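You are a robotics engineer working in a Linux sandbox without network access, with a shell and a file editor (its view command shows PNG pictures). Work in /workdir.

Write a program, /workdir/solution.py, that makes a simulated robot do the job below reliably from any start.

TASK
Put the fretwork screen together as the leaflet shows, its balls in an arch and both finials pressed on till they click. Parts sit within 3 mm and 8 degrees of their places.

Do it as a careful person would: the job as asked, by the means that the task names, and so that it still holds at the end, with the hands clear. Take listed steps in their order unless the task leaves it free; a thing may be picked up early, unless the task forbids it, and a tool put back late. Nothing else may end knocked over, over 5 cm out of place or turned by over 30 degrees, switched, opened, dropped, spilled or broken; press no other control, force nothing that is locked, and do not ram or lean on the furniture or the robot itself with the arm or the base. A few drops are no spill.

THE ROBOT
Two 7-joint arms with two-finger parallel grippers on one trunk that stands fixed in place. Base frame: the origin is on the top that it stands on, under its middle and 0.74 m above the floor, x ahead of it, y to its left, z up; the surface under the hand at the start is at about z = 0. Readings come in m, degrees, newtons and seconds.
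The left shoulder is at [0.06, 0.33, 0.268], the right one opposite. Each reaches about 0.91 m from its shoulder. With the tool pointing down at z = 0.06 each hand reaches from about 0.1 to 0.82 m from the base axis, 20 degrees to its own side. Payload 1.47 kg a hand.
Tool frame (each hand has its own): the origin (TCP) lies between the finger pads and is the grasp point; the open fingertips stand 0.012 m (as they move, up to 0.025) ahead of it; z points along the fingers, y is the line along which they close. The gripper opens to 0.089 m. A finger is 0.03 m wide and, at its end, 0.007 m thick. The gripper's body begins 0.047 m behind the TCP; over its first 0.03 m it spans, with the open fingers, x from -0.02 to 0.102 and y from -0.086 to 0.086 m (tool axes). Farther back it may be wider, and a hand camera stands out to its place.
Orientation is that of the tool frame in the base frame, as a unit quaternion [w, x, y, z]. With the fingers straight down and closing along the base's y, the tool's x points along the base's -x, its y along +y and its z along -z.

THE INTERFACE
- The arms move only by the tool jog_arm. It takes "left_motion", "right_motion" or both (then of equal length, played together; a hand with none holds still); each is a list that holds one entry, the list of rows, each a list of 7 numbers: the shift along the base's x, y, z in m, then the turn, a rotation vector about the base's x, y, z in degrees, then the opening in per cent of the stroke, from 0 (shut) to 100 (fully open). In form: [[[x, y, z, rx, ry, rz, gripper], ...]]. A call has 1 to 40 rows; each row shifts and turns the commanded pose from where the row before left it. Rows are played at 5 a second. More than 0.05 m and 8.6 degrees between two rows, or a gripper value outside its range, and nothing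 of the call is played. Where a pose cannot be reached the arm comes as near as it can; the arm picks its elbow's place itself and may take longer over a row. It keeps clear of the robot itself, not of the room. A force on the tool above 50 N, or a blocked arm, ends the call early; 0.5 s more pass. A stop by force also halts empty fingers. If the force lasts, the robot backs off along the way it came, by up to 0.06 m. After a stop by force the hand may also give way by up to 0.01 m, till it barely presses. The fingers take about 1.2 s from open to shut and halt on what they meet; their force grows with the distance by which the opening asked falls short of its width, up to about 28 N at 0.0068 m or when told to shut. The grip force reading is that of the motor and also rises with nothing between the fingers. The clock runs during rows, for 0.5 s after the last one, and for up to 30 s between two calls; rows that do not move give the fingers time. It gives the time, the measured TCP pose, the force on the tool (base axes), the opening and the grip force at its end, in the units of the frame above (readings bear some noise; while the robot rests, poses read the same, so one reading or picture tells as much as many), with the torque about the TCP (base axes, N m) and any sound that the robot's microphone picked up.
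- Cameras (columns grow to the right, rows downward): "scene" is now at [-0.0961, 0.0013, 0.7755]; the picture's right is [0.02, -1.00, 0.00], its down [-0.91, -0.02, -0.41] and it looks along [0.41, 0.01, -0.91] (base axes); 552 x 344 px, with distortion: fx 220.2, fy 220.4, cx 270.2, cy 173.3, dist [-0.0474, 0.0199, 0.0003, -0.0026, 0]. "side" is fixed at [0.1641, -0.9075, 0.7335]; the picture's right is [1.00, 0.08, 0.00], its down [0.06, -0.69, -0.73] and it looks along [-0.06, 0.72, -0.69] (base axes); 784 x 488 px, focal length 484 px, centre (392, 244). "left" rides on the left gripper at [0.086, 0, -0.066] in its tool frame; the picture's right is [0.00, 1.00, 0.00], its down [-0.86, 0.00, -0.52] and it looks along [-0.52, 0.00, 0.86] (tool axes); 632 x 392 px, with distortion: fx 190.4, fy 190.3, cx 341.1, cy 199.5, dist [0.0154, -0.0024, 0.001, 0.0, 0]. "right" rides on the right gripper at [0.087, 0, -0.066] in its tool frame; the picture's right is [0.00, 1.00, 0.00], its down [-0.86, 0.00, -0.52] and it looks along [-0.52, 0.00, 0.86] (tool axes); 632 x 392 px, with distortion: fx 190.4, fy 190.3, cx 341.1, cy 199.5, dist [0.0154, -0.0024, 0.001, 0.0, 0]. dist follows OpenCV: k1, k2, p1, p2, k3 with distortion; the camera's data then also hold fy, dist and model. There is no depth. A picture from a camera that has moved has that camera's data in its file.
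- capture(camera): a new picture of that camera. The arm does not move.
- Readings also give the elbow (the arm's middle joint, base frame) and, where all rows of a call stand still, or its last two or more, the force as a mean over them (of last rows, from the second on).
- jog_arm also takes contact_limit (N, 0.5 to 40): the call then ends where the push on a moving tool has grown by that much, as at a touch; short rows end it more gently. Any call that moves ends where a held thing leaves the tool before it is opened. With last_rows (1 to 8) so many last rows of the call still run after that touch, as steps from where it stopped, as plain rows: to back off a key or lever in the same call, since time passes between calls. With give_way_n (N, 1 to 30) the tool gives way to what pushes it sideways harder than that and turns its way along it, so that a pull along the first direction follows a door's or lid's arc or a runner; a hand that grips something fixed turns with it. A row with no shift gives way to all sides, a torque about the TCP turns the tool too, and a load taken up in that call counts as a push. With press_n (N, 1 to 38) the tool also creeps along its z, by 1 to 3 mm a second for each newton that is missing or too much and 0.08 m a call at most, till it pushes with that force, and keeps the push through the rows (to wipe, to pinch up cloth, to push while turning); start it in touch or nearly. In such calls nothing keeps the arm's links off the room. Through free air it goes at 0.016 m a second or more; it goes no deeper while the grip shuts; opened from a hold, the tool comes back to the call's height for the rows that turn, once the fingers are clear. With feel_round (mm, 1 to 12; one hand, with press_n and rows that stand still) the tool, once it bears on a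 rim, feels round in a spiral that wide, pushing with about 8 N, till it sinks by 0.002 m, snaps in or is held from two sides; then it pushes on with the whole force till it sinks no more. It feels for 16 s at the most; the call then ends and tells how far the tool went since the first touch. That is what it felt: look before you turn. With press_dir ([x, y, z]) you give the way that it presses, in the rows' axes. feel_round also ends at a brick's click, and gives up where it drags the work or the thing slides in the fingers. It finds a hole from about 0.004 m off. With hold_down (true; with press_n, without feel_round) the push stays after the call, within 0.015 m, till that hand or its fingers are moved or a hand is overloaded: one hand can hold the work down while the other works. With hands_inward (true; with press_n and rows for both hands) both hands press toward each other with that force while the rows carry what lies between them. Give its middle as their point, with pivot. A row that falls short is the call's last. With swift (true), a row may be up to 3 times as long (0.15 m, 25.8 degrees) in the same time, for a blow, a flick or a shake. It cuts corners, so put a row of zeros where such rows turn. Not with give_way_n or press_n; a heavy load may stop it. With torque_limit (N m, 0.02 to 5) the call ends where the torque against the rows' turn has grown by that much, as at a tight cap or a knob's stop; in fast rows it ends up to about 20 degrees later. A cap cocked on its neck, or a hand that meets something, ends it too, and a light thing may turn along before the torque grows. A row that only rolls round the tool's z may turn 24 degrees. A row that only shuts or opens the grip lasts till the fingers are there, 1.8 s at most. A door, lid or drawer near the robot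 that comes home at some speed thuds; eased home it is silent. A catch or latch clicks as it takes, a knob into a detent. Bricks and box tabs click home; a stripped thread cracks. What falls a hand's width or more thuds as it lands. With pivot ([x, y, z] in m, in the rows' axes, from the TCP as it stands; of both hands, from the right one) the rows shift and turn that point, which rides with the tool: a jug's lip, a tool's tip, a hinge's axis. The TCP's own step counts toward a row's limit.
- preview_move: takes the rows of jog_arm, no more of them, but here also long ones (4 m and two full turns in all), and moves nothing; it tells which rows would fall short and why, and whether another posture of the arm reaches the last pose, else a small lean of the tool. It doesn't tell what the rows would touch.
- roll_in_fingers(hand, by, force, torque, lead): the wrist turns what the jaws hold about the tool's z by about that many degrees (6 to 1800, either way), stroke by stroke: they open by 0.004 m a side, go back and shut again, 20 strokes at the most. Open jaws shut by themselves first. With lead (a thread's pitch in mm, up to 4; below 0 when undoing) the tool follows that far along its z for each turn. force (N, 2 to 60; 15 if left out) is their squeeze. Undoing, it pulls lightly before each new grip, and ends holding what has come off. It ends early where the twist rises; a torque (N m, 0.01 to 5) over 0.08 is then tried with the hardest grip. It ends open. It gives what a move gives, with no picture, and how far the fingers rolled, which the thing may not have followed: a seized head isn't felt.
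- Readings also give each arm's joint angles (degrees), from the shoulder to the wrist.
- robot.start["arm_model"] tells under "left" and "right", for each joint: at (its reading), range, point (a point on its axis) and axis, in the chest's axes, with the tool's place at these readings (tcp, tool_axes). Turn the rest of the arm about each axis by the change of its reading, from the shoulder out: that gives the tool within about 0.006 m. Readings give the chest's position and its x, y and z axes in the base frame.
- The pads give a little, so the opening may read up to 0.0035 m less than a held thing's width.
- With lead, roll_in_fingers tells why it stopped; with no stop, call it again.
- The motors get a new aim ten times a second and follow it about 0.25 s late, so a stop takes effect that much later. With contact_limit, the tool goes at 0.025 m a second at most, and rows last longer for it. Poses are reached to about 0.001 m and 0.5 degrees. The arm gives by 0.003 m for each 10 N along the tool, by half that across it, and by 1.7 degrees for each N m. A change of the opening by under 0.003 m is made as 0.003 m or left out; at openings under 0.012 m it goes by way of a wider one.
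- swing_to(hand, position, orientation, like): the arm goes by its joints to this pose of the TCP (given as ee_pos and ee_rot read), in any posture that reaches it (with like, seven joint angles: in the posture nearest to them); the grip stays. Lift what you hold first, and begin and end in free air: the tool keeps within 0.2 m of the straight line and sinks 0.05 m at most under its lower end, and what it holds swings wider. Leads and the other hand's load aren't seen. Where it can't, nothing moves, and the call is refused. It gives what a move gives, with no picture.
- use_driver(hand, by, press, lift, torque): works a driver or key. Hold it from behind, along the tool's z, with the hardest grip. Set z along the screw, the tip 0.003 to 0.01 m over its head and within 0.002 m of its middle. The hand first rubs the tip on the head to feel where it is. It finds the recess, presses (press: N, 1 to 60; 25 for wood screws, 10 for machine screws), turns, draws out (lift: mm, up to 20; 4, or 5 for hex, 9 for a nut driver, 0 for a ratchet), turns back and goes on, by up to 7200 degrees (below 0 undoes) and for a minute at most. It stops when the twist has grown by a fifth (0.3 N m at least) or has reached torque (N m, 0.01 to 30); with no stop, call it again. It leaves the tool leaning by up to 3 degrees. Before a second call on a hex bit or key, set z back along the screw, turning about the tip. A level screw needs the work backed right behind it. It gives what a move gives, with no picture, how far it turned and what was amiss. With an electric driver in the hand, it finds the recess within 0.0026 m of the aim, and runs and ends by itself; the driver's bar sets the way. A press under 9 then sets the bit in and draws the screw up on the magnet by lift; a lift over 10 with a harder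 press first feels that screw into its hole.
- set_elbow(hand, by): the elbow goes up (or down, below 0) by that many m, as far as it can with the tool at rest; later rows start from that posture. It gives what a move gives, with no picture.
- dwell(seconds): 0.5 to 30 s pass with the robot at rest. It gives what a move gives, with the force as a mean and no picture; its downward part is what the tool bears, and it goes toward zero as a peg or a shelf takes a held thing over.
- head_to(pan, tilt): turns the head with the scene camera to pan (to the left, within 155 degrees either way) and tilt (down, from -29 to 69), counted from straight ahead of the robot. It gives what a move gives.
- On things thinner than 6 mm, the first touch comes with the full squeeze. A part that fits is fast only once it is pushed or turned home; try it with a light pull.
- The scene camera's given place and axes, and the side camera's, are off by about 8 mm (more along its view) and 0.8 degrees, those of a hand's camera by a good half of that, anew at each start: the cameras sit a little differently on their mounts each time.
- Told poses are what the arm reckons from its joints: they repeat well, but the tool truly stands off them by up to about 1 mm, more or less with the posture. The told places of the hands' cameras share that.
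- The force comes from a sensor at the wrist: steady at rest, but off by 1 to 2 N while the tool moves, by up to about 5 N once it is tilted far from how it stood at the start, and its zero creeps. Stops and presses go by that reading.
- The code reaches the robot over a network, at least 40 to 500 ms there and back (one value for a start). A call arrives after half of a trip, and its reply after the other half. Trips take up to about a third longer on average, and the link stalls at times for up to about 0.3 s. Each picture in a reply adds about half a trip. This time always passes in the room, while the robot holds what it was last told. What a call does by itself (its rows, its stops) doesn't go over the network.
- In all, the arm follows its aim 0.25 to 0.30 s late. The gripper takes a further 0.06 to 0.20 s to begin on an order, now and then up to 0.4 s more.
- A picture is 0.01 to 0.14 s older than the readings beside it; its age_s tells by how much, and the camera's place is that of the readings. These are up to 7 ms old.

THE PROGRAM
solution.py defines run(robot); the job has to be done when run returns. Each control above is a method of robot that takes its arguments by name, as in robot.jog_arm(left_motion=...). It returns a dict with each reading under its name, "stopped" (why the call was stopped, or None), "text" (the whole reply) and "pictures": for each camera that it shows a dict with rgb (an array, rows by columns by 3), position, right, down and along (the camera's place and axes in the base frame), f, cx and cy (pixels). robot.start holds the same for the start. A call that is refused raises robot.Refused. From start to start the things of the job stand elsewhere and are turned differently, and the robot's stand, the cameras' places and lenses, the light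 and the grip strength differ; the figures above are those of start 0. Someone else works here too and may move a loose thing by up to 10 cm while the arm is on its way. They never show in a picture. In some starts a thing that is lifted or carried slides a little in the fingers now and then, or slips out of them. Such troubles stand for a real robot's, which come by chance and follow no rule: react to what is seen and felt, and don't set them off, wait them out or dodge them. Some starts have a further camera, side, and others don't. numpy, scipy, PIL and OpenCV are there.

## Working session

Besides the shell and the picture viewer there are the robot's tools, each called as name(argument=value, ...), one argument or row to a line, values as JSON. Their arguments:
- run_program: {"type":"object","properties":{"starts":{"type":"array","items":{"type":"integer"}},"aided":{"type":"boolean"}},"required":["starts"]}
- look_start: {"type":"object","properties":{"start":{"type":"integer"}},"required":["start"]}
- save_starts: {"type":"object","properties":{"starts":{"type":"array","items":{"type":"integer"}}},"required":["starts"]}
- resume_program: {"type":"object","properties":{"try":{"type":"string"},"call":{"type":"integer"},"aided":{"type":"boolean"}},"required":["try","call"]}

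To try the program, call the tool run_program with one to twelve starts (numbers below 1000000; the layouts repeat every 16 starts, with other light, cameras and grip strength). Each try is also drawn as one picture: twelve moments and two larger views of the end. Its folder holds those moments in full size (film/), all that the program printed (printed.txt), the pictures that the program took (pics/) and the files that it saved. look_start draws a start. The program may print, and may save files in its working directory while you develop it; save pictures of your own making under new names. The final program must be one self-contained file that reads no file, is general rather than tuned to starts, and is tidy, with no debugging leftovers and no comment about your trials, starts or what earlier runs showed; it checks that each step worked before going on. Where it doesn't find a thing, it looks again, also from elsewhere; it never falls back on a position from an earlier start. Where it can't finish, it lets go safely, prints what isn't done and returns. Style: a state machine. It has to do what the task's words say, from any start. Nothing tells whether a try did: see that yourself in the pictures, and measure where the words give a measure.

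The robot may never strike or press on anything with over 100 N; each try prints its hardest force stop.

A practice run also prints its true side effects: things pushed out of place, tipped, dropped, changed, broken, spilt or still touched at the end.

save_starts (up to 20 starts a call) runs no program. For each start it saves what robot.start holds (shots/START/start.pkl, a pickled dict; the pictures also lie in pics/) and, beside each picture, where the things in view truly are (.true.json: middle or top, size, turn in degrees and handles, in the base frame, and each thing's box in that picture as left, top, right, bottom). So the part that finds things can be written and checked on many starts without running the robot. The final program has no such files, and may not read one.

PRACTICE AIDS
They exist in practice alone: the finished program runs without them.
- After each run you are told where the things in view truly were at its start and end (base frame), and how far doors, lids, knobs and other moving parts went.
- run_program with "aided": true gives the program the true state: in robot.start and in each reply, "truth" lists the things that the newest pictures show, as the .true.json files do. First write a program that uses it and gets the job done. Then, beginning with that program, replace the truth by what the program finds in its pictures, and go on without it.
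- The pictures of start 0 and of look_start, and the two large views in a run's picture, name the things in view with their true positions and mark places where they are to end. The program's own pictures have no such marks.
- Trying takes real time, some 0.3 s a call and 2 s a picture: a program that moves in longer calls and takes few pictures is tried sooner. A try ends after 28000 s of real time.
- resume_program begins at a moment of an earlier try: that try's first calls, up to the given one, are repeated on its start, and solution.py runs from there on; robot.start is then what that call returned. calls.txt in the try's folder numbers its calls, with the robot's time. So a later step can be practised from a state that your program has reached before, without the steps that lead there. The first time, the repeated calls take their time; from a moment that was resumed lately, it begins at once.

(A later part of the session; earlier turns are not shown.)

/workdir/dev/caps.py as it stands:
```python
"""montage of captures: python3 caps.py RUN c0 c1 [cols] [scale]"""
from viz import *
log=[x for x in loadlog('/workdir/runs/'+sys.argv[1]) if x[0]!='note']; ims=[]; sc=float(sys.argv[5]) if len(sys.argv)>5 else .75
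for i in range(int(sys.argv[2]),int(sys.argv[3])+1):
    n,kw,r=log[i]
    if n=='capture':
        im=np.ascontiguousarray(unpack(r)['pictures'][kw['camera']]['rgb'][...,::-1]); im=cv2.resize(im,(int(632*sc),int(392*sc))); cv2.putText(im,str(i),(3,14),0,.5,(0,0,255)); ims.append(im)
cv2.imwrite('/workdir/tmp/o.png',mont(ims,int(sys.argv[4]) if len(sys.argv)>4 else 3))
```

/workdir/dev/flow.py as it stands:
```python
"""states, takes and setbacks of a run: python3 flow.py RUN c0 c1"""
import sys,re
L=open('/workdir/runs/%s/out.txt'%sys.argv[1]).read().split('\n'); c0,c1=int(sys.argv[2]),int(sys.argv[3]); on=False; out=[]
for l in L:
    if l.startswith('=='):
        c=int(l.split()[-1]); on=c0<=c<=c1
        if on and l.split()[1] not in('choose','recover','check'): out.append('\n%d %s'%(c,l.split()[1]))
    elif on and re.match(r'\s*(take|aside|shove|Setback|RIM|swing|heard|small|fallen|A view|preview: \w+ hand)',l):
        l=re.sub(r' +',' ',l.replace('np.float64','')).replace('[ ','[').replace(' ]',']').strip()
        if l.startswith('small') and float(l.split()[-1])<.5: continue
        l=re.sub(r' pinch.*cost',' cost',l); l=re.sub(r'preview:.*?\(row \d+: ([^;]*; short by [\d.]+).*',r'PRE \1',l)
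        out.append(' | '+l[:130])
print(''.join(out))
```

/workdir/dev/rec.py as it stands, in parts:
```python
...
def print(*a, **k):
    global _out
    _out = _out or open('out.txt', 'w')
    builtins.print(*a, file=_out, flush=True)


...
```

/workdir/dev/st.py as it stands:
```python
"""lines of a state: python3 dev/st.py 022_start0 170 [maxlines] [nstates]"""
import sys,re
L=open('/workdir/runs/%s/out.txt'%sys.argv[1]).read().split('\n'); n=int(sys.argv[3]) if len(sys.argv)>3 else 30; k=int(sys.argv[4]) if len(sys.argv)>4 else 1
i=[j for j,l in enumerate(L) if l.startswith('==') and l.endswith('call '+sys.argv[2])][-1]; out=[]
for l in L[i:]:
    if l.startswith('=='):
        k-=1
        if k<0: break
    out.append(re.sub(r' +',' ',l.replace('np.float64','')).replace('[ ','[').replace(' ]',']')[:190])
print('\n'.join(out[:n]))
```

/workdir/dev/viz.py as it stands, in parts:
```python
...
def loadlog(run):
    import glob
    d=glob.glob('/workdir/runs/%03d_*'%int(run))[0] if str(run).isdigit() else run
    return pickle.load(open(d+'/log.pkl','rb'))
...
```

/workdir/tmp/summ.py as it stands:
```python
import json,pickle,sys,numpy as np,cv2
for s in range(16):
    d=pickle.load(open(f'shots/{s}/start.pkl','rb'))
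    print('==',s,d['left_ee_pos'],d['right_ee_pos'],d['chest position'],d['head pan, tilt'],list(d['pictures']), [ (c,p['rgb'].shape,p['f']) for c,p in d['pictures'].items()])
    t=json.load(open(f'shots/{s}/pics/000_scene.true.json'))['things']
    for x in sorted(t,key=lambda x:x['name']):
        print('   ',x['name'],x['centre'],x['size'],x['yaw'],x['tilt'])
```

run_program(
  starts=[3,5,8,10,15,11,12,13],
  aided=true,
)

```text
start 3: the program ran to its end; ended at 1171 s after 792 calls; force stops 0; side effects: none; picture: runs/028_start3/film.png
truly, at the start (base frame, m): low spindle middle [0.185, 0.254, 0.086], turned -83.0 degrees; maple ball middle [0.122, -0.249, 0.016], turned -165.0 degrees; middle spindle middle [0.171, 0.374, 0.086], turned -83.0 degrees; maple ball middle [0.246, -0.493, 0.028], turned 59.0 degrees; high spindle middle [0.192, 0.195, 0.086], turned -83.0 degrees; maple ball middle [0.256, -0.324, 0.028], turned -31.0 degrees; middle spindle middle [0.178, 0.314, 0.086], turned -83.0 degrees; maple ball middle [0.328, -0.436, 0.016], turned 79.0 degrees; low spindle middle [0.256, 0.293, 0.086], turned -83.0 degrees; maple ball middle [0.242, -0.577, 0.016], turned -156.0 degrees; end post middle [0.247, 0.367, 0.095], turned -83.0 degrees; end post middle [0.264, 0.219, 0.095], turned -83.0 degrees; top rail middle [0.26, -0.038, 0.009], turned -95.0 degrees; acorn finial middle [0.114, -0.416, 0.012], turned 86.0 degrees; acorn finial middle [0.13, -0.522, 0.012], turned 110.0 degrees; bottom rail middle [0.19, -0.05, 0.013], turned -90.0 degrees
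truly, at the end (base frame, m): low spindle middle [0.191, -0.15, 0.086], turned -25.0 degrees; maple ball middle [0.19, -0.051, 0.12], turned -106.0 degrees; middle spindle middle [0.191, 0.0, 0.086], turned 158.0 degrees; maple ball middle [0.191, 0.05, 0.068], turned 157.0 degrees; high spindle middle [0.191, -0.05, 0.086], turned -50.0 degrees; maple ball middle [0.19, 0.0, 0.094], turned 64.0 degrees; middle spindle middle [0.191, -0.1, 0.086], turned -24.0 degrees; maple ball middle [0.19, -0.1, 0.094], turned 123.0 degrees; low spindle middle [0.191, 0.05, 0.086], turned -128.0 degrees; maple ball middle [0.191, -0.15, 0.068], turned -33.0 degrees; end post middle [0.191, 0.105, 0.095], turned -90.0 degrees; end post middle [0.191, -0.205, 0.095], turned 0.0 degrees; top rail middle [0.191, -0.05, 0.16], turned -90.0 degrees; acorn finial middle [0.114, -0.416, 0.012], turned 86.0 degrees; acorn finial middle [0.191, 0.105, 0.189], turned -3.0 degrees

start 5: the program ran to its end; ended at 791 s after 532 calls; force stops 0; side effects: none; picture: runs/028_start5/film.png
truly, at the start (base frame, m): low spindle middle [0.249, 0.218, 0.086], turned -101.0 degrees; maple ball middle [0.201, -0.366, 0.02], turned 179.0 degrees; middle spindle middle [0.272, 0.336, 0.086], turned -101.0 degrees; maple ball middle [0.339, -0.418, 0.016], turned 123.0 degrees; high spindle middle [0.238, 0.159, 0.086], turned -101.0 degrees; maple ball middle [0.185, -0.658, 0.016], turned 168.0 degrees; middle spindle middle [0.26, 0.277, 0.086], turned -101.0 degrees; maple ball middle [0.342, -0.482, 0.016], turned 55.0 degrees; low spindle middle [0.328, 0.233, 0.086], turned -101.0 degrees; maple ball middle [0.105, -0.635, 0.016], turned -60.0 degrees;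 end post middle [0.342, 0.307, 0.095], turned -101.0 degrees; end post middle [0.314, 0.16, 0.095], turned -101.0 degrees; top rail middle [0.297, -0.111, 0.009], turned -91.0 degrees; acorn finial middle [0.271, -0.671, 0.012], turned -121.0 degrees; acorn finial middle [0.137, -0.551, 0.012], turned 11.0 degrees; peg board middle [0.23, -0.51, 0.011], turned -90.0 degrees
truly, at the end (base frame, m): low spindle middle [0.19, -0.251, 0.086], turned -11.0 degrees; maple ball middle [0.191, -0.151, 0.12], turned -99.0 degrees; middle spindle middle [0.191, -0.1, 0.086], turned 108.0 degrees; maple ball middle [0.191, -0.101, 0.094], turned 121.0 degrees; high spindle middle [0.191, -0.151, 0.086], turned -130.0 degrees; maple ball middle [0.19, -0.251, 0.068], turned -173.0 degrees; middle spindle middle [0.19, -0.201, 0.086], turned -122.0 degrees; maple ball middle [0.19, -0.201, 0.094], turned 129.0 degrees; low spindle middle [0.19, -0.051, 0.086], turned -124.0 degrees; maple ball middle [0.19, -0.051, 0.068], turned -74.0 degrees; end post middle [0.191, 0.004, 0.095], turned -90.0 degrees; end post middle [0.191, -0.306, 0.095], turned -180.0 degrees; top rail middle [0.191, -0.15, 0.16], turned -90.0 degrees; acorn finial middle [0.191, 0.004, 0.189], turned -5.0 degrees; acorn finial middle [0.191, -0.306, 0.189], turned -28.0 degrees

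start 8: the program ran to its end; ended at 1270 s after 763 calls; force stops 0; side effects: none; picture: runs/028_start8/film.png
truly, at the start (base frame, m): low spindle middle [0.231, 0.421, 0.086], turned -63.0 degrees; maple ball middle [0.095, 0.075, 0.016], turned -137.0 degrees; middle spindle middle [0.177, 0.528, 0.086], turned -63.0 degrees; maple ball middle [0.234, -0.195, 0.028], turned 166.0 degrees; high spindle middle [0.258, 0.367, 0.086], turned -63.0 degrees; maple ball middle [0.168, -0.361, 0.017], turned -106.0 degrees; middle spindle middle [0.204, 0.474, 0.086], turned -63.0 degrees; maple ball middle [0.116, -0.249, 0.016], turned -89.0 degrees; low spindle middle [0.284, 0.481, 0.086], turned -63.0 degrees; maple ball middle [0.227, -0.489, 0.016], turned 139.0 degrees; end post middle [0.25, 0.548, 0.095], turned -63.0 degrees; end post middle [0.318, 0.415, 0.095], turned -63.0 degrees; top rail middle [0.426, 0.148, 0.009], turned 40.0 degrees; acorn finial middle [0.315, -0.411, 0.024], turned 103.0 degrees; acorn finial middle [0.097, -0.128, 0.012], turned -53.0 degrees; leaflet middle [0.486, -0.24, 0.133], turned -96.0 degrees
truly, at the end (base frame, m): low spindle middle [0.19, -0.05, 0.086], turned -81.0 degrees; maple ball middle [0.19, 0.0, 0.094], turned -20.0 degrees; middle spindle middle [0.19, 0.1, 0.086], turned 147.0 degrees; maple ball middle [0.19, 0.15, 0.068], turned 81.0 degrees; high spindle middle [0.19, 0.05, 0.086], turned -110.0 degrees; maple ball middle [0.191, 0.05, 0.12], turned -25.0 degrees; middle spindle middle [0.19, 0.0, 0.086], turned 161.0 degrees; maple ball middle [0.19, 0.1, 0.094], turned -63.0 degrees; low spindle middle [0.19, 0.15, 0.086], turned 176.0 degrees; maple ball middle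 [0.191, -0.05, 0.068], turned -177.0 degrees; end post middle [0.189, 0.205, 0.095], turned -90.0 degrees; end post middle [0.191, -0.105, 0.095], turned -179.0 degrees; top rail middle [0.19, 0.05, 0.16], turned 90.0 degrees; acorn finial middle [0.189, 0.205, 0.189], turned -27.0 degrees; acorn finial middle [0.191, -0.105, 0.189], turned -47.0 degrees

start 10: the program ran to its end; ended at 872 s after 549 calls; force stops 0; side effects: none; picture: runs/028_start10/film.png
truly, at the start (base frame, m): low spindle middle [0.257, 0.324, 0.086], turned -110.0 degrees; maple ball middle [0.327, -0.552, 0.016], turned -33.0 degrees; middle spindle middle [0.297, 0.437, 0.086], turned -110.0 degrees; maple ball middle [0.304, -0.245, 0.016], turned 131.0 degrees; high spindle middle [0.236, 0.267, 0.086], turned -110.0 degrees; maple ball middle [0.154, -0.577, 0.016], turned -172.0 degrees; middle spindle middle [0.277, 0.38, 0.086], turned -110.0 degrees; maple ball middle [0.122, -0.496, 0.016], turned 92.0 degrees; low spindle middle [0.337, 0.326, 0.086], turned -110.0 degrees; maple ball middle [0.174, -0.282, 0.028], turned -73.0 degrees; end post middle [0.363, 0.397, 0.095], turned -110.0 degrees; end post middle [0.312, 0.256, 0.095], turned -110.0 degrees; top rail middle [0.323, -0.016, 0.009], turned -90.0 degrees; acorn finial middle [0.125, -0.224, 0.012], turned -170.0 degrees; acorn finial middle [0.258, -0.516, 0.024], turned -93.0 degrees; drying block middle [0.302, 0.339, 0.013], turned -110.0 degrees
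truly, at the end (base frame, m): low spindle middle [0.191, -0.15, 0.086], turned -131.0 degrees; maple ball middle [0.191, 0.05, 0.068], turned 51.0 degrees; middle spindle middle [0.191, 0.0, 0.086], turned -101.0 degrees; maple ball middle [0.19, -0.05, 0.12], turned 178.0 degrees; high spindle middle [0.191, -0.05, 0.086], turned -75.0 degrees; maple ball middle [0.191, -0.15, 0.068], turned -110.0 degrees; middle spindle middle [0.191, -0.1, 0.086], turned -91.0 degrees; maple ball middle [0.191, -0.1, 0.094], turned 163.0 degrees; low spindle middle [0.191, 0.05, 0.086], turned -138.0 degrees; maple ball middle [0.191, -0.001, 0.094], turned -123.0 degrees; end post middle [0.19, 0.105, 0.095], turned 179.0 degrees; end post middle [0.191, -0.205, 0.095], turned -180.0 degrees; top rail middle [0.191, -0.05, 0.16], turned -90.0 degrees; acorn finial middle [0.19, 0.105, 0.189], turned -16.0 degrees; acorn finial middle [0.191, -0.205, 0.189], turned -71.0 degrees

start 15: the program ran to its end; ended at 1524 s after 834 calls; force stops 0; side effects: none; picture: runs/028_start15/film.png
truly, at the start (base frame, m): low spindle middle [0.315, 0.475, 0.086], turned -83.0 degrees; maple ball middle [0.351, 0.158, 0.016], turned 178.0 degrees; middle spindle middle [0.299, 0.594, 0.086], turned -83.0 degrees; maple ball middle [0.341, -0.211, 0.016], turned 100.0 degrees; high spindle middle [0.323, 0.415, 0.086], turned -83.0 degrees; maple ball middle [0.091, -0.061, 0.016], turned -180.0 degrees; middle spindle middle [0.307, 0.534, 0.086], turned -83.0 degrees; maple ball middle [0.096, -0.232, 0.016], turned 86.0 degrees; low spindle middle [0.385, 0.514, 0.086], turned -83.0 degrees; maple ball middle [0.263, -0.354, 0.016], turned 165.0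 degrees; end post middle [0.376, 0.588, 0.095], turned -83.0 degrees; end post middle [0.395, 0.44, 0.095], turned -83.0 degrees; top rail middle [0.279, 0.143, 0.009], turned -85.0 degrees; acorn finial middle [0.22, -0.281, 0.024], turned 76.0 degrees; acorn finial middle [0.093, -0.168, 0.012], turned 82.0 degrees; leaflet middle [0.506, -0.176, 0.133], turned -90.0 degrees
truly, at the end (base frame, m): low spindle middle [0.19, 0.05, 0.086], turned -146.0 degrees; maple ball middle [0.19, 0.149, 0.12], turned -151.0 degrees; middle spindle middle [0.19, 0.199, 0.086], turned -113.0 degrees; maple ball middle [0.19, 0.099, 0.094], turned 167.0 degrees; high spindle middle [0.19, 0.149, 0.086], turned -141.0 degrees; maple ball middle [0.19, 0.2, 0.094], turned 119.0 degrees; middle spindle middle [0.19, 0.099, 0.086], turned -161.0 degrees; maple ball middle [0.19, 0.25, 0.068], turned -66.0 degrees; low spindle middle [0.19, 0.25, 0.086], turned 158.0 degrees; maple ball middle [0.19, 0.05, 0.068], turned 150.0 degrees; end post middle [0.19, 0.305, 0.095], turned 0.0 degrees; end post middle [0.19, -0.005, 0.095], turned -180.0 degrees; top rail middle [0.19, 0.149, 0.16], turned -90.0 degrees; acorn finial middle [0.19, -0.005, 0.189], turned -64.0 degrees; acorn finial middle [0.19, 0.304, 0.189], turned -13.0 degrees

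start 11: the program ran to its end; ended at 953 s after 618 calls; force stops 0; side effects: none; picture: runs/028_start11/film.png
truly, at the start (base frame, m): low spindle middle [0.217, 0.237, 0.086], turned -112.0 degrees; maple ball middle [0.116, -0.42, 0.017], turned 54.0 degrees; middle spindle middle [0.261, 0.349, 0.086], turned -112.0 degrees; maple ball middle [0.108, -0.588, 0.016], turned -10.0 degrees; high spindle middle [0.195, 0.181, 0.086], turned -112.0 degrees; maple ball middle [0.324, -0.542, 0.016], turned 52.0 degrees; middle spindle middle [0.239, 0.293, 0.086], turned -112.0 degrees; maple ball middle [0.273, -0.676, 0.016], turned 168.0 degrees; low spindle middle [0.298, 0.237, 0.086], turned -112.0 degrees; maple ball middle [0.306, -0.317, 0.016], turned 156.0 degrees; end post middle [0.326, 0.307, 0.095], turned -112.0 degrees; end post middle [0.27, 0.168, 0.095], turned -112.0 degrees; top rail middle [0.311, -0.092, 0.009], turned 97.0 degrees; acorn finial middle [0.255, -0.622, 0.024], turned -118.0 degrees; acorn finial middle [0.109, -0.459, 0.012], turned -84.0 degrees; leaflet middle [0.488, -0.374, 0.133], turned -96.0 degrees
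truly, at the end (base frame, m): low spindle middle [0.191, -0.251, 0.086], turned -65.0 degrees; maple ball middle [0.19, -0.15, 0.12], turned 2.0 degrees; middle spindle middle [0.19, -0.101, 0.086], turned -161.0 degrees; maple ball middle [0.191, -0.05, 0.068], turned 11.0 degrees; high spindle middle [0.19, -0.151, 0.086], turned -125.0 degrees; maple ball middle [0.19, -0.2, 0.094], turned 113.0 degrees; middle spindle middle [0.191, -0.2, 0.086], turned -146.0 degrees; maple ball middle [0.191, -0.25, 0.068], turned -55.0 degrees; low spindle middle [0.19, -0.051, 0.086], turned -124.0 degrees; maple ball middle [0.19, -0.101, 0.094], turned -163.0 degrees; end post middle [0.191, 0.005, 0.095], turned -89.0 degrees; end post middle [0.191, -0.305, 0.095], turned -90.0 degrees; top rail middle [0.19, -0.15, 0.16], turned 90.0 degrees; acorn finial middle [0.191, -0.305, 0.189], turned -70.0 degrees; acorn finial middle [0.191, 0.004, 0.189], turned 23.0 degrees

start 12: the program ran to its end; ended at 1008 s after 604 calls; force stops 0; side effects: none; picture: runs/028_start12/film.png
truly, at the start (base frame, m): low spindle middle [0.292, 0.168, 0.086], turned -62.0 degrees; maple ball middle [0.34, -0.54, 0.016], turned -125.0 degrees; middle spindle middle [0.236, 0.274, 0.086], turned -62.0 degrees; maple ball middle [0.334, -0.463, 0.016], turned 45.0 degrees; high spindle middle [0.321, 0.115, 0.086], turned -62.0 degrees; maple ball middle [0.347, -0.655, 0.016], turned 180.0 degrees; middle spindle middle [0.264, 0.221, 0.086], turned -62.0 degrees; maple ball middle [0.135, -0.688, 0.016], turned 139.0 degrees; low spindle middle [0.345, 0.229, 0.086], turned -62.0 degrees; maple ball middle [0.108, -0.606, 0.016], turned 105.0 degrees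; end post middle [0.31, 0.296, 0.095], turned -62.0 degrees; end post middle [0.38, 0.163, 0.095], turned -62.0 degrees; top rail middle [0.312, -0.146, 0.009], turned -91.0 degrees; acorn finial middle [0.229, -0.661, 0.012], turned 37.0 degrees; acorn finial middle [0.09, -0.456, 0.012], turned 69.0 degrees; leaflet middle [0.483, -0.363, 0.133], turned -91.0 degrees
truly, at the end (base frame, m): low spindle middle [0.191, -0.25, 0.086], turned 19.0 degrees; maple ball middle [0.19, -0.1, 0.094], turned -46.0 degrees; middle spindle middle [0.191, -0.101, 0.086], turned -106.0 degrees; maple ball middle [0.191, -0.15, 0.12], turned 119.0 degrees; high spindle middle [0.191, -0.15, 0.086], turned -65.0 degrees; maple ball middle [0.191, -0.051, 0.068], turned -122.0 degrees; middle spindle middle [0.19, -0.2, 0.086], turned -81.0 degrees; maple ball middle [0.19, -0.25, 0.068], turned -129.0 degrees; low spindle middle [0.191, -0.05, 0.086], turned -87.0 degrees; maple ball middle [0.191, -0.201, 0.094], turned -159.0 degrees; end post middle [0.19, 0.005, 0.095], turned -90.0 degrees; end post middle [0.191, -0.306, 0.095], turned -90.0 degrees; top rail middle [0.19, -0.15, 0.16], turned -90.0 degrees; acorn finial middle [0.19, 0.005, 0.189], turned 10.0 degrees; acorn finial middle [0.191, -0.306, 0.189], turned -58.0 degrees

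start 13: the program ran to its end; ended at 1364 s after 867 calls; force stops 0; side effects: none; picture: runs/028_start13/film.png
truly, at the start (base frame, m): low spindle middle [0.277, 0.154, 0.086], turned -80.0 degrees; maple ball middle [0.126, -0.192, 0.016], turned 133.0 degrees; middle spindle middle [0.255, 0.272, 0.086], turned -80.0 degrees; maple ball middle [0.111, -0.619, 0.016], turned 24.0 degrees; high spindle middle [0.287, 0.095, 0.086], turned -80.0 degrees; maple ball middle [0.343, -0.555, 0.016], turned 158.0 degrees; middle spindle middle [0.266, 0.213, 0.086], turned -80.0 degrees; maple ball middle [0.188, -0.583, 0.028], turned 0.0 degrees; low spindle middle [0.345, 0.197, 0.086], turned -80.0 degrees; maple ball middle [0.246, -0.415, 0.028], turned 55.0 degrees; end post middle [0.331, 0.271, 0.095], turned -80.0 degrees; end post middle [0.358, 0.123, 0.095], turned -80.0 degrees; top rail middle [0.257, -0.159, 0.009], turned -90.0 degrees; acorn finial middle [0.349, -0.323, 0.012], turned -82.0 degrees; acorn finial middle [0.106, -0.474, 0.012], turned -144.0 degrees; drying block middle [0.308, 0.19, 0.013], turned -80.0 degrees
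truly, at the end (base frame, m): low spindle middle [0.19, -0.25, 0.086], turned -21.0 degrees; maple ball middle [0.19, -0.15, 0.12], turned 104.0 degrees; middle spindle middle [0.19, -0.101, 0.086], turned -124.0 degrees; maple ball middle [0.191, -0.251, 0.068], turned 116.0 degrees; high spindle middle [0.19, -0.15, 0.086], turned -111.0 degrees; maple ball middle [0.19, -0.2, 0.094], turned 179.0 degrees; middle spindle middle [0.19, -0.2, 0.086], turned 170.0 degrees; maple ball middle [0.19, -0.05, 0.068], turned -175.0 degrees; low spindle middle [0.189, -0.051, 0.086], turned -78.0 degrees; maple ball middle [0.19, -0.1, 0.094], turned 162.0 degrees; end post middle [0.189, 0.004, 0.095], turned -180.0 degrees; end post middle [0.19, -0.306, 0.095], turned 1.0 degrees; top rail middle [0.314, -0.093, 0.022], turned -107.0 degrees; acorn finial middle [0.349, -0.323, 0.012], turned -82.0 degrees; acorn finial middle [0.106, -0.474, 0.012], turned -144.0 degrees
```

```bash
cd /workdir/dev; python3 summ.py '028_*' 40; python3 flow.py 028_start3 560 2000 | cut -c1-300 | head -14; python3 flow.py 028_start13 0 2000 | cut -c1-260 | grep -v "take [a-z]* spindle\|^[0-9]* place$" | head -70
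```

```text
028_start3 ['Not done: finial set in.'] end 1171.1 | put92 sea105 put134 ref134x8 [134 right hand cannot get there] put147 sea160 [558 right hand cannot get there] sea559 [572 right hand cannot get there] sea578 [591 right hand cannot get there] sea593 [606 right hand cannot get there] sea608 [621 right hand cannot get there] sea623 [636 right hand cannot get there] sea638 [651 right hand cannot get there] sea653 [666 right hand cannot get there] sea668 [681 right hand cannot get there] sea683 [696 right hand cannot get there] sea698 [711 right hand cannot get there] sea717 [729 right hand cannot get there] sea731 [744 right hand cannot get there] sea746 [759 right hand cannot get there] sea761 [774 right hand cannot get there] sea776 [789 right hand cannot get there] 
028_start5 ['The screen is together.'] end 791.1 | put92 sea105 ref304x2 [304 right hand cannot get there] ref307x2 [307 right hand cannot get there] 
028_start8 ['The screen is together.'] end 1269.5 | put90 sea103 slid286 [286 left hand did not get through: it fell short] RIM299x3 slid299 RIM299 ref389 [405 left hand cannot get there] sea406 [419 left hand cannot get there] sea421 [435 left hand cannot get there] sea437 [451 left hand cannot get there] sea453 [467 left hand cannot get there] sea469 ref576x2 [596 top rail is no longer where it was] sea603 put694 sea707 
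028_start10 ['The screen is together.'] end 871.7 | put93 sea108 RIM235 
028_start11 ['The screen is together.'] end 952.9 | sea78 [92 right hand cannot get there] sea93 put118 sea130 RIM260 ref499 [499 right hand cannot get there] ref503x2 [503 right hand cannot get there] ref508x2 [508 right hand cannot get there] put513 sea525 
028_start12 ['The screen is together.'] end 1008.3 | [116 left hand did not get through: stopped in row 1] sea119 RIM224x2 put530 sea543 
028_start13 ['Not done: top rail set in, finial set in, finial set in.'] end 1363.5 | put90 thud90 [90 right hand did not get through: stopped in row ] sea93 [285 right hand cannot get there] sea286 ref336x4 [430 top rail is no longer where it was] sea439 sea452 [480 top rail is no longer where it was] sea487 sea500 [528 top rail is no longer where it was] sea537 sea550 [578 top rail is no longer where it was] sea585 [598 top rail is no longer where it was] sea607 [620 top rail is no longer where it was] sea626 [639 top rail is no longer where it was] sea648 sea671 [686 top rail is no longer where it was] sea693 [706 top rail is no longer where it was] sea715 [728 top rail is no longer where it was] sea734 [747 top rail is no longer where it was] sea756 sea778 sea791 [817 top rail is no longer where it was] sea824 [837 top rail is no longer where it was] sea846 [859 top rail is no longer where it was] 
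028_start15 ['The screen is together.'] end 1524.2 | sea78 sea92 sea106 sea118 sea132 sea143 sea154 sea166 sea177 [177 no clear way for right arm to its rest] sea180 [180 no clear way for right arm to its rest] sea184 sea199 sea210 sea222 sea236 sea250 sea263 sea274 sea288 sea295 sea310 put336 sea349 [707 right hand cannot get there] [708 right hand cannot get there] [710 right hand cannot get there] put712 sea729 

572 fetch | PRE the arm would meet the robot's body; short by 0.029 | PRE the arm would meet the robot's body; short by 0.029 | Setback: the right hand cannot get there
578 search | small finial [0.1135 -0.416 0.0118] 97 0.9
591 fetch | Setback: the right hand cannot get there
593 search | small finial [0.1135 -0.416 0.0117] 96 0.88
606 fetch | Setback: the right hand cannot get there
608 search | small finial [0.1135 -0.416 0.012] 96 0.87
621 fetch | Setback: the right hand cannot get there
623 search | small finial [0.1134 -0.4159 0.0118] 96 0.89
636 fetch | Setback: the right hand cannot get there
638 search | small finial [0.114 -0.4161 0.0119] 97 0.88
651 fetch | Setback: the right hand cannot get there
653 search | small finial [0.114 -0.416 0.0121] 97 0.89
666 fetch | Setback: the right hand cannot get there

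0 orient
8 survey | small ball [0.1264 -0.1923 0.0157] 2 0.9 | small ball [0.3433 -0.5542 0.0157] 1 0.86 | small finial [0.1058 -0.4747 0.0112] 97 0.8 | small finial [0.3485 -0.3227 0.0124] 95 0.76 | small ball [0.1116 -0.6207 0.0153] 3 0.75 | small ball [0.2459 -0.414
80 fetch | take top rail right lean 0 cost 104 opening 0.058 z [-0. 0. -1.] yaw 90 q [-8. -47. 55. 165. 46. 56. -84.]
90 put_aside | aside top rail [0.258 -0.16 -0.] -> [0.49 0.06 0.] | heard thud | Setback: the right hand did not get through: stopped in row 14 (right hand): the held thing left the tool; the commanded pose is n
93 search
234 fetch | take post left lean 15 cost 141 opening 0.050 z [-0.05 0.25 -0.97] yaw -80 q [12. -8. 29. 128. -6. 71. -37.]
258 fetch | take post left lean 0 cost 60 opening 0.050 z [0. 0. -1.] yaw 101 q [1. -39. 11. 154. 7. 65. 107.]
285 fetch | Setback: the right hand cannot get there
286 search | small ball [0.126 -0.1921 0.0162] 1 0.87
299 fetch | take ball right lean 30 cost 260 opening 0.057 z [0.44 -0.26 -0.86] yaw -30 q [118. -33. -14. 172. -30. 68. 156.]
324 fetch | take ball right lean 15 cost 200 opening 0.057 z [-0.18 0.18 -0.97] yaw 135 q [90. 50. -118. 160. 44. 75. 158.]
336 place | swing refused [57. -5. -34. 133. 2. 95. 162.] | swing refused [82. -17. -48. 134. 8. 85. 166.] | swing refused [88. -7. -67. 141. 6. 80. 158.] | swing refused [54. -17. -14. 128. 3. 94. 167.]
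355 fetch | take ball right lean 15 cost 204 opening 0.057 z [-0.18 -0.16 -0.97] yaw -135 q [115. 3. -144. 145. -17. 43. 118.]
381 fetch | take ball right lean 15 cost 240 opening 0.057 z [-0.08 0.25 -0.96] yaw 105 q [33. 42. -101. 144. 42. 72. 155.]
406 fetch | take ball right lean 15 cost 273 opening 0.057 z [-0.23 0.04 -0.97] yaw -179 q [-5. -29. -65. 153. -45. 58. 145.]
430 fetch | take top rail right lean 0 cost 65 opening 0.058 z [-0. 0. -1.] yaw 73 q [110. -26. -71. 152. -37. 44. -2.] | Setback: the top rail is no longer where it was
439 search
452 search
480 fetch | take top rail right lean 0 cost 65 opening 0.058 z [0. 0. -1.] yaw -107 q [-30. -33. 76. 151. 45. 48. 116.] | Setback: the top rail is no longer where it was
487 search
500 search
528 fetch | take top rail right lean 0 cost 185 opening 0.058 z [-0. 0. -1.] yaw 74 q [-27. -28. 73. 151. 40. 45. -60.] | Setback: the top rail is no longer where it was
537 search
550 search
578 fetch | take top rail right lean 0 cost 185 opening 0.058 z [-0. 0. -1.] yaw -106 q [-30. -34. 76. 151. 45. 49. 116.] | Setback: the top rail is no longer where it was
585 search
598 fetch | take top rail right lean 0 cost 305 opening 0.058 z [-0. -0. -1.] yaw 72 q [9. -11. 34. 153. 10. 37. -37.] | Setback: the top rail is no longer where it was
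607 search
620 fetch | take top rail right lean 0 cost 305 opening 0.058 z [-0. -0. -1.] yaw -106 q [-28. -31. 75. 151. 42. 47. 118.] | Setback: the top rail is no longer where it was
626 search
639 fetch | take top rail right lean 0 cost 425 opening 0.058 z [-0. 0. -1.] yaw 72 q [13. -10. 31. 153. 9. 37. -36.] | Setback: the top rail is no longer where it was
648 search
661 free | shove top rail left cost 346 from [0.35 0.112 0.009] by [-0.008 -0.039 0.] z [-0.41 0.09 -0.91]
671 search
686 fetch | take top rail right lean 0 cost 425 opening 0.058 z [0. 0. -1.] yaw -110 q [-30. -33. 74. 152. 44. 48. 118.] | Setback: the top rail is no longer where it was
693 search
706 fetch | take top rail right lean 0 cost 545 opening 0.058 z [-0. 0. -1.] yaw 72 q [10. -11. 33. 153. 10. 36. -37.] | Setback: the top rail is no longer where it was
715 search
728 fetch | take top rail right lean 0 cost 545 opening 0.058 z [-0. -0. -1.] yaw -106 q [-28. -30. 75. 151. 42. 47. 117.] | Setback: the top rail is no longer where it was
734 search
747 fetch | take top rail right lean 0 cost 665 opening 0.058 z [-0. -0. -1.] yaw 72 q [11. -11. 33. 153. 10. 36. -36.] | Setback: the top rail is no longer where it was
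756 search
769 free | shove top rail left cost 372 from [0.351 0.111 0.009] by [-0.008 -0.039 0.] z [0. 0. -1.]
778 search
791 search
817 fetch | take top rail right lean 0 cost 665 opening 0.058 z [-0. 0. -1.] yaw -107 q [4. -12. 40. 153. 13. 37. 140.] | Setback: the top rail is no longer where it was
824 search
837 fetch | take top rail right lean 0 cost 785 opening 0.058 z [-0. -0. -1.] yaw 72 q [37. -9. 5. 153. 1. 36. -30.] | Setback: the top rail is no longer where it was
846 search
859 fetch | take top rail right lean 0 cost 785 opening 0.058 z [-0. -0. -1.] yaw -106 q [-28. -30. 74. 151. 42. 47. 118.] | Setback: the top rail is no longer where it was
864 finish
```

```bash
cd /workdir/dev; python3 st.py 028_start13 90 30 2 | cut -c1-220; python3 st.py 028_start13 430 30 2 | cut -c1-220; python3 caps.py 028_start13 88 106; cat ev.py | head -30
```

```text
== put_aside None clock 154.9 cpu 50 call 90
 aside top rail [0.258 -0.16 -0.] -> [0.49 0.06 0.]
 heard thud
 stopped: stopped in row 14 (right hand): the held thing left the tool; the commanded pose is now the measured one [0.3583 -0.09 0.2979] [0.3 -0.1 -0.9]
Setback: the right hand did not get through: stopped in row 14 (right hand): the held thing left the tool; the commanded pose is now the measured one
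== recover None clock 159.8 cpu 52 call 92
== fetch ('top rail', 0.0) clock 721.6 cpu 97 call 430
 take top rail right lean 0 pinch (0.036, 0.009) at [0. 0. 0.018] cost 65 opening 0.058 z [-0. 0. -1.] yaw 73 q [110. -26. -71. 152. -37. 44. -2.]
 sight top rail q0.48 n200 moved [0.1 -1.5 -0.] turned [0. -0. 1.]
 ends [0.004 0.011]
 sight top rail q0.26 n388 moved [-0.7 0.2 -0.] turned [0. -0. 0.5]
Setback: the top rail is no longer where it was
== recover ('top rail', 0.0) clock 736.0 cpu 98 call 438
"""show noted fits: python3 dev/ev.py 022_start2:111:hold ... [size]"""
from data import *
S=build.load(); ims=[]; size=int(sys.argv[-1]) if sys.argv[-1].isdigit() else 450; want={}
for a in sys.argv[1:]:
    if ':' in a: r,c,t=a.split(':'); want.setdefault(r,[]).append((int(c),t))
for r,w in want.items():
    for e in events(S,'/workdir/runs/'+r,{c for c,_ in w}):
        if (e['call'],e['tag']) in w: ims.append(show_event(S,e,size,25))
cv2.imwrite('/workdir/tmp/o.png',mont(ims,min(len(ims),4)))
```

```bash
cd /workdir; cat src/40_find.py
```

```text
# ----------------------------------------------------------------------------- finding things

def lattice(*ranges):
    """Points on a grid; each range is (first, last, step) or one number."""
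    return np.stack(np.meshgrid(*(np.arange(*r) if np.ndim(r) else [r] for r in ranges), indexing='ij'), -1)


def colour_votes(views, colour, points, solids=()):
    """How many views show the colour at each point, and how many show the point at all."""
    votes, counts = np.zeros((2,) + points.shape[:-1])
    for view in views:
        pixels, shown = view.project(points)
        if len(solids):
            shown &= ~hidden(view.eye, points.reshape(-1, 3), solids).reshape(shown.shape)
        votes += shown * sample(view.masks[colour], pixels)
        counts += shown
    return votes, counts


def colour_map(views, colour, points, solids=()):
    """1 where the views agree on the colour, -1 where they agree on another, 0 where none sees."""
    votes, counts = colour_votes(views, colour, points, solids)
    return ((2 * votes - counts) / np.maximum(counts, 1)).astype(np.float32)


def table_edges(views):
    """The far, left and right edge, each as a pose whose x points off the table, and whether it is a wall."""
    best = (-np.inf, None)
    for tilt in range(-5, 6):
        total, edges = 0, []
        for yaw, width in ((0, 0.45), (90, 0.25), (-90, 0.25)):
            frame = flat_pose(0.25, 0, 0, yaw + tilt)
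            points = apply(frame, lattice((0.1, 1.0, 0.004), (-width, width, 0.015), 0)[:, :, 0])
            (wall, counts), (floor, _) = (colour_votes(views, colour, points) for colour in ('wall', 'pale'))
            table = np.cumsum(((counts - 3 * wall - 2 * floor) / np.maximum(counts, 1)).mean(1) - 0.01)
            i = int(table.argmax())
            total += 2 * table[i] - table[max(i - 8, 0)] - table[min(i + 8, len(table) - 1)]
            edges.append(frame @ pose(X * (0.102 + 0.004 * i)))
        best = max(best, (total, edges), key=lambda item: item[0])
    beyond = lattice((0.03, 0.15, 0.01), (-0.4, 0.4, 0.015), 0)
    return [(edge, colour_votes(views, 'pale', apply(edge, beyond))[0].sum()
             <= 0.25 * colour_votes(views, 'wall', apply(edge, beyond))[0].sum()) for edge in best[1]]


def plank_poses(views, colour, half, count, solids=(), near=(0.3, 0), radius=0.9):
    """Likely places of a flat box of a colour, the best first; half: half its length and width, its height."""
    step, reach = 0.005, np.linalg.norm(half[:2]) + 0.02
    span = radius + reach
    points = lattice((max(near[0] - span, -0.15), min(near[0] + span, 0.7), step),
                     (max(near[1] - span, -0.9), min(near[1] + span, 0.9), step), half[2])[:, :, 0]
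    seen = colour_map(views, colour, points, solids)
    patch = lattice((-reach, reach, step), (-reach, reach, step), 0)[:, :, 0]
    yaws, scores = np.arange(0, 180, 3), []
    for yaw in yaws:
        beyond = (np.abs(patch @ turn(Z * yaw)) - half)[..., :2].max(-1)
        inside, round_it = beyond < 0, (beyond > 0.003) & (beyond < 0.016)
        scores.append(cv2.filter2D(seen, -1, (inside / inside.sum() - 0.6 * round_it / round_it.sum()).astype(np.float32),
                                   borderType=cv2.BORDER_CONSTANT))
    best, turns, poses = np.max(scores, 0), np.argmax(scores, 0), []
    best[np.linalg.norm(points[..., :2] - near[:2], axis=-1) > radius] = -2
    for _ in range(count):
        cell = np.unravel_index(best.argmax(), best.shape)
        T = flat_pose(*points[cell][:2], 0, yaws[turns[cell]])
        poses.append((float(best[cell]), T))
        best[np.all(np.abs(apply(inverse(T), points))[..., :2] < np.add(half[:2], 0.015), -1)] = -2
    return poses


def leaflet_pose(views, near=(0.46, 0), span=(0.16, 0.6), step=0.008):
    """The leaflet leans back on the far half of the table: a plain page against the wall."""
    page, best = SHAPES['leaflet'], (-np.inf, None)
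    up = lattice((-1, 1.01, 0.2), 1, 0).reshape(-1, 3)
    sides = lattice((-1, 1.1, 2), (-0.9, 0.95, 0.2), 0).reshape(-1, 3)
    rim, out = np.vstack([up, sides, -up]) * page.high, np.vstack([up * Y, sides * X, -up * Y])
    places = lattice(*((at - by, at + by, step) for at, by in zip(near, span)),
                     page.high[1] * np.sin(np.radians(LEAFLET_SLOPE))).reshape(-1, 1, 3)
    for yaw in np.arange(-15, 16, 375 * step):
        R, scores = turn(Z * (yaw - 90)) @ turn(X * LEAFLET_SLOPE), 0
        for view in views:
            (inner, shown), (outer, _) = (view.project(places + (rim + s * step * out) @ R.T) for s in (-1, 1))
            contrast = sample(view.masks['plain'], inner) - sample(view.masks['plain'], outer)
            edge = (sample(view.flow(1.2), (inner + outer) / 2) * doubled(unit(outer - inner))).sum(-1)
            scores = scores + (shown * (contrast + edge)).mean(1)
        best = max(best, (scores.max(), pose(places[scores.argmax(), 0], R)), key=lambda item: item[0])
    return best[1]


def witnesses(views, point, solids=(), count=4):
    """The nearest views that show a point and what is round it."""
    around = point + 0.015 * np.vstack([ring(6), Z])
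    clear = [view for view in views if view.project(around)[1].all() and hidden(view.eye, around, solids).sum() < 3]
    return sorted(clear, key=lambda view: np.linalg.norm(view.eye - point) / view.focal[0])[:count]


def sightings(views, shape, axes, places, solids=()):
    """How clearly the views show a shape's outline with its middle at each place and along each axis."""
    scores = np.zeros((len(places), len(axes)))
    tiles = np.floor(places[:, :2] / 0.04) @ [1, 1000]
    for tile in np.unique(tiles):
        members = tiles == tile
        middle = places[members].mean(0)
        chosen = witnesses(views, middle, solids)
        for view in chosen:
            shifts = (view.project(places[members])[0] - view.project(middle)[0])[:, None]
            flow = view.flow(1.0 if np.linalg.norm(view.eye - middle) > 0.22 else 2.0)
            for i, axis in enumerate(axes):
                _, pixels, normals, kinds = view.edges(shape, inverse(view.T) @ shape.centred(middle, axis))
                pixels, normals = pixels[kinds == SMOOTH][::2], normals[kinds == SMOOTH][::2]
                if len(pixels) > 5:
                    edge = (sample(flow, pixels + shifts) * doubled(normals)).sum(-1)
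                    inside = sample(view.masks[shape.colour], pixels - 2.5 * normals + shifts)
                    scores[members, i] += (edge * (0.3 + 0.7 * inside)).mean(1) / (len(chosen) + 0.3)
    return scores


def peaks(places, scores, apart, least, count):
    """Indices of the best scores whose places lie apart."""
    scores, found = scores.copy(), []
    while len(found) < count and len(scores) and scores.max() > least:
        found.append(int(scores.argmax()))
        scores[np.linalg.norm((places - places[found[-1]])[:, :2], axis=1) < apart] = -np.inf
    return found


@functools.cache
def dome(step):
    """Directions from straight up to level, some degrees apart."""
    return np.vstack([np.cos(tilt) * Z + np.sin(tilt) * ring(max(1, int(360 / step * np.sin(tilt))))
                      for tilt in np.radians(np.arange(0, 91, step))])


def bore_evidence(views, centre, axes):
    """How plainly the views show the rim of a ball's bore, darker within, at the ends of each axis."""
    frames = np.swapaxes([axis_pose(centre, axis)[:3, :3] for axis in axes], 1, 2)
    evidence, weight = np.zeros((2, len(axes)))
    for view, end in itertools.product(views, (1, -1)):
        within, rim, beyond = (centre + (radius * ring(16) + end * 0.016 * Z) @ frames for radius in (0.0045, 0.0068, 0.0091))
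        inner, middle, outer = (view.project(points)[0] for points in (within, rim, beyond))
        light = np.log(np.maximum(view.colours[..., 0], 0.02))
        along = unit(np.roll(middle, 1, 1) - np.roll(middle, -1, 1))
        edge = np.maximum(-(sample(view.flow(1.0), middle) * doubled(along)).sum(-1), 0)
        contrast = np.tanh((sample(light, outer) - sample(light, inner)) / 0.3)
        facing = ramp((unit(view.eye - rim) * unit(rim - centre)).sum(-1), 0.05, 0.35) * ramp(end * axes @ unit(view.eye - centre), 0.1, 0.6)[:, None]
        evidence += (facing * (0.2 + edge) * contrast).mean(1)
        weight += facing.mean(1)
    return evidence / (weight + 0.3)


def true_bore(views, centre, axis):
    """The bore of a ball: along the expected axis, unless another shows much more plainly."""
    axes = np.vstack([axis, dome(6)])
    evidence = bore_evidence(views, centre, axes)
    best = axes[evidence.argmax()]
    print(f'   bore off {angle(best * np.sign(best @ axis), axis):.0f} best {evidence.max():.2f} expected {evidence[np.abs(axes @ axis) > 0.97].max():.2f}')  # DEV
    return best * np.sign(best @ axis) if evidence.max() > max(evidence[np.abs(axes @ axis) > 0.97].max() + 0.25, 0.55) else axis


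def stray_red(views, points, known, solids):
    """Those of the points at which the views show something red that is none of the known red solids."""
    points = points[colour_votes(views, 'red', points)[0] > 1.5]
    ayes, noes = np.zeros((2, len(points)))
    for view in views:
        pixels, shown = view.project(points)
        shown &= ~hidden(view.eye, points, solids)
        red = sample(view.masks['red'], pixels)
        ayes += shown * red * ~hidden(view.eye, points + 3 * unit(points - view.eye), known)
        noes += shown * (1 - red)
    return points[(ayes > 1.5) & (ayes > 2.5 * noes)]


def sticks_among(points, length, count):
    """Straight runs of points, the fullest first, each as its two ends."""
    random, runs = np.random.default_rng(0), []
    while len(runs) < count and len(points) > 12:
        best = np.zeros(len(points), bool)
        for a, b in points[random.integers(len(points), size=(600, 2))]:
            if 0.03 < np.linalg.norm(b - a) < length:
                offsets = points - (a + b) / 2
                run = (np.linalg.norm(np.cross(offsets, unit(b - a)), axis=1) < 0.016) & (np.abs(offsets @ unit(b - a)) < 0.7 * length)
                best = max(best, run, key=np.sum)
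        if best.sum() < 12:
            break
        middle = points[best].mean(0)
        axis = np.linalg.svd(points[best] - middle, full_matrices=False)[2][0]
        along = (points[best] - middle) @ axis
        runs.append((middle + along.min() * axis, middle + along.max() * axis))
        points = points[~best]
    return runs


def upright_places(views, places, count, solids=()):
    """At which of the places something red stands upright."""
    for heights in ((0.09,), (0.04, 0.07, 0.1, 0.125, 0.15)):
        votes, counts = colour_votes(views, 'red', places[:, None] + np.outer(heights, Z), solids)
        scores = votes.sum(1) / (counts.sum(1) + 0.5 * len(heights))
        places, scores = places[scores > 0.3], scores[scores > 0.3]
    tops = [(np.linalg.norm(places - places[i], axis=1) < 0.025) & (scores > 0.85 * scores[i]) for i in peaks(places, scores, 0.04, 0.55, count)]
    return np.array([places[top].mean(0) for top in tops])
```

```bash
cd /workdir/dev; python3 st.py 028_start13 93 30 1 | cut -c1-220; cat caps.py; python3 - <<'EOF'
from data import *
log=loadlog('/workdir/runs/028_start13'); n=0
for name,kw,r in log[1:]:
    if name=='note': continue
    n+=1
    if 90<n<106 and name=='capture':
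        print(n,[t for t in r['truth'] if 'top rail' in t['name']])
EOF
```

```text
== search None clock 161.4 cpu 52 call 93
 review high spindle [0.287 0.095 0.085] q0.83
 review post [0.358 0.123 0.095] q0.74
 review finial [0.349 -0.323 0.012] q0.69
 top rail 1.03 q0.32 [0.311 -0.098]
 top rail 0.46 q0.09 [0.35 0.098]
"""montage of captures: python3 caps.py RUN c0 c1 [cols] [scale]"""
from viz import *
log=[x for x in loadlog('/workdir/runs/'+sys.argv[1]) if x[0]!='note']; ims=[]; sc=float(sys.argv[5]) if len(sys.argv)>5 else .75
for i in range(int(sys.argv[2]),int(sys.argv[3])+1):
    n,kw,r=log[i]
    if n=='capture':
        im=np.ascontiguousarray(unpack(r)['pictures'][kw['camera']]['rgb'][...,::-1]); im=cv2.resize(im,(int(632*sc),int(392*sc))); cv2.putText(im,str(i),(3,14),0,.5,(0,0,255)); ims.append(im)
cv2.imwrite('/workdir/tmp/o.png',mont(ims,int(sys.argv[4]) if len(sys.argv)>4 else 3))
97 [{'name': 'top rail', 'centre': [0.314, -0.092, 0.022], 'size': [0.36, 0.036, 0.018], 'yaw': -107.0, 'tilt': 5, 'foot_top_z': [0.0, 0.045]}]
101 [{'name': 'top rail', 'centre': [0.314, -0.092, 0.022], 'size': [0.36, 0.036, 0.018], 'yaw': -107.0, 'tilt': 5, 'foot_top_z': [0.0, 0.045]}]
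105 [{'name': 'top rail', 'centre': [0.314, -0.092, 0.022], 'size': [0.36, 0.036, 0.018], 'yaw': -107.0, 'tilt': 5, 'foot_top_z': [0.0, 0.045]}]
```

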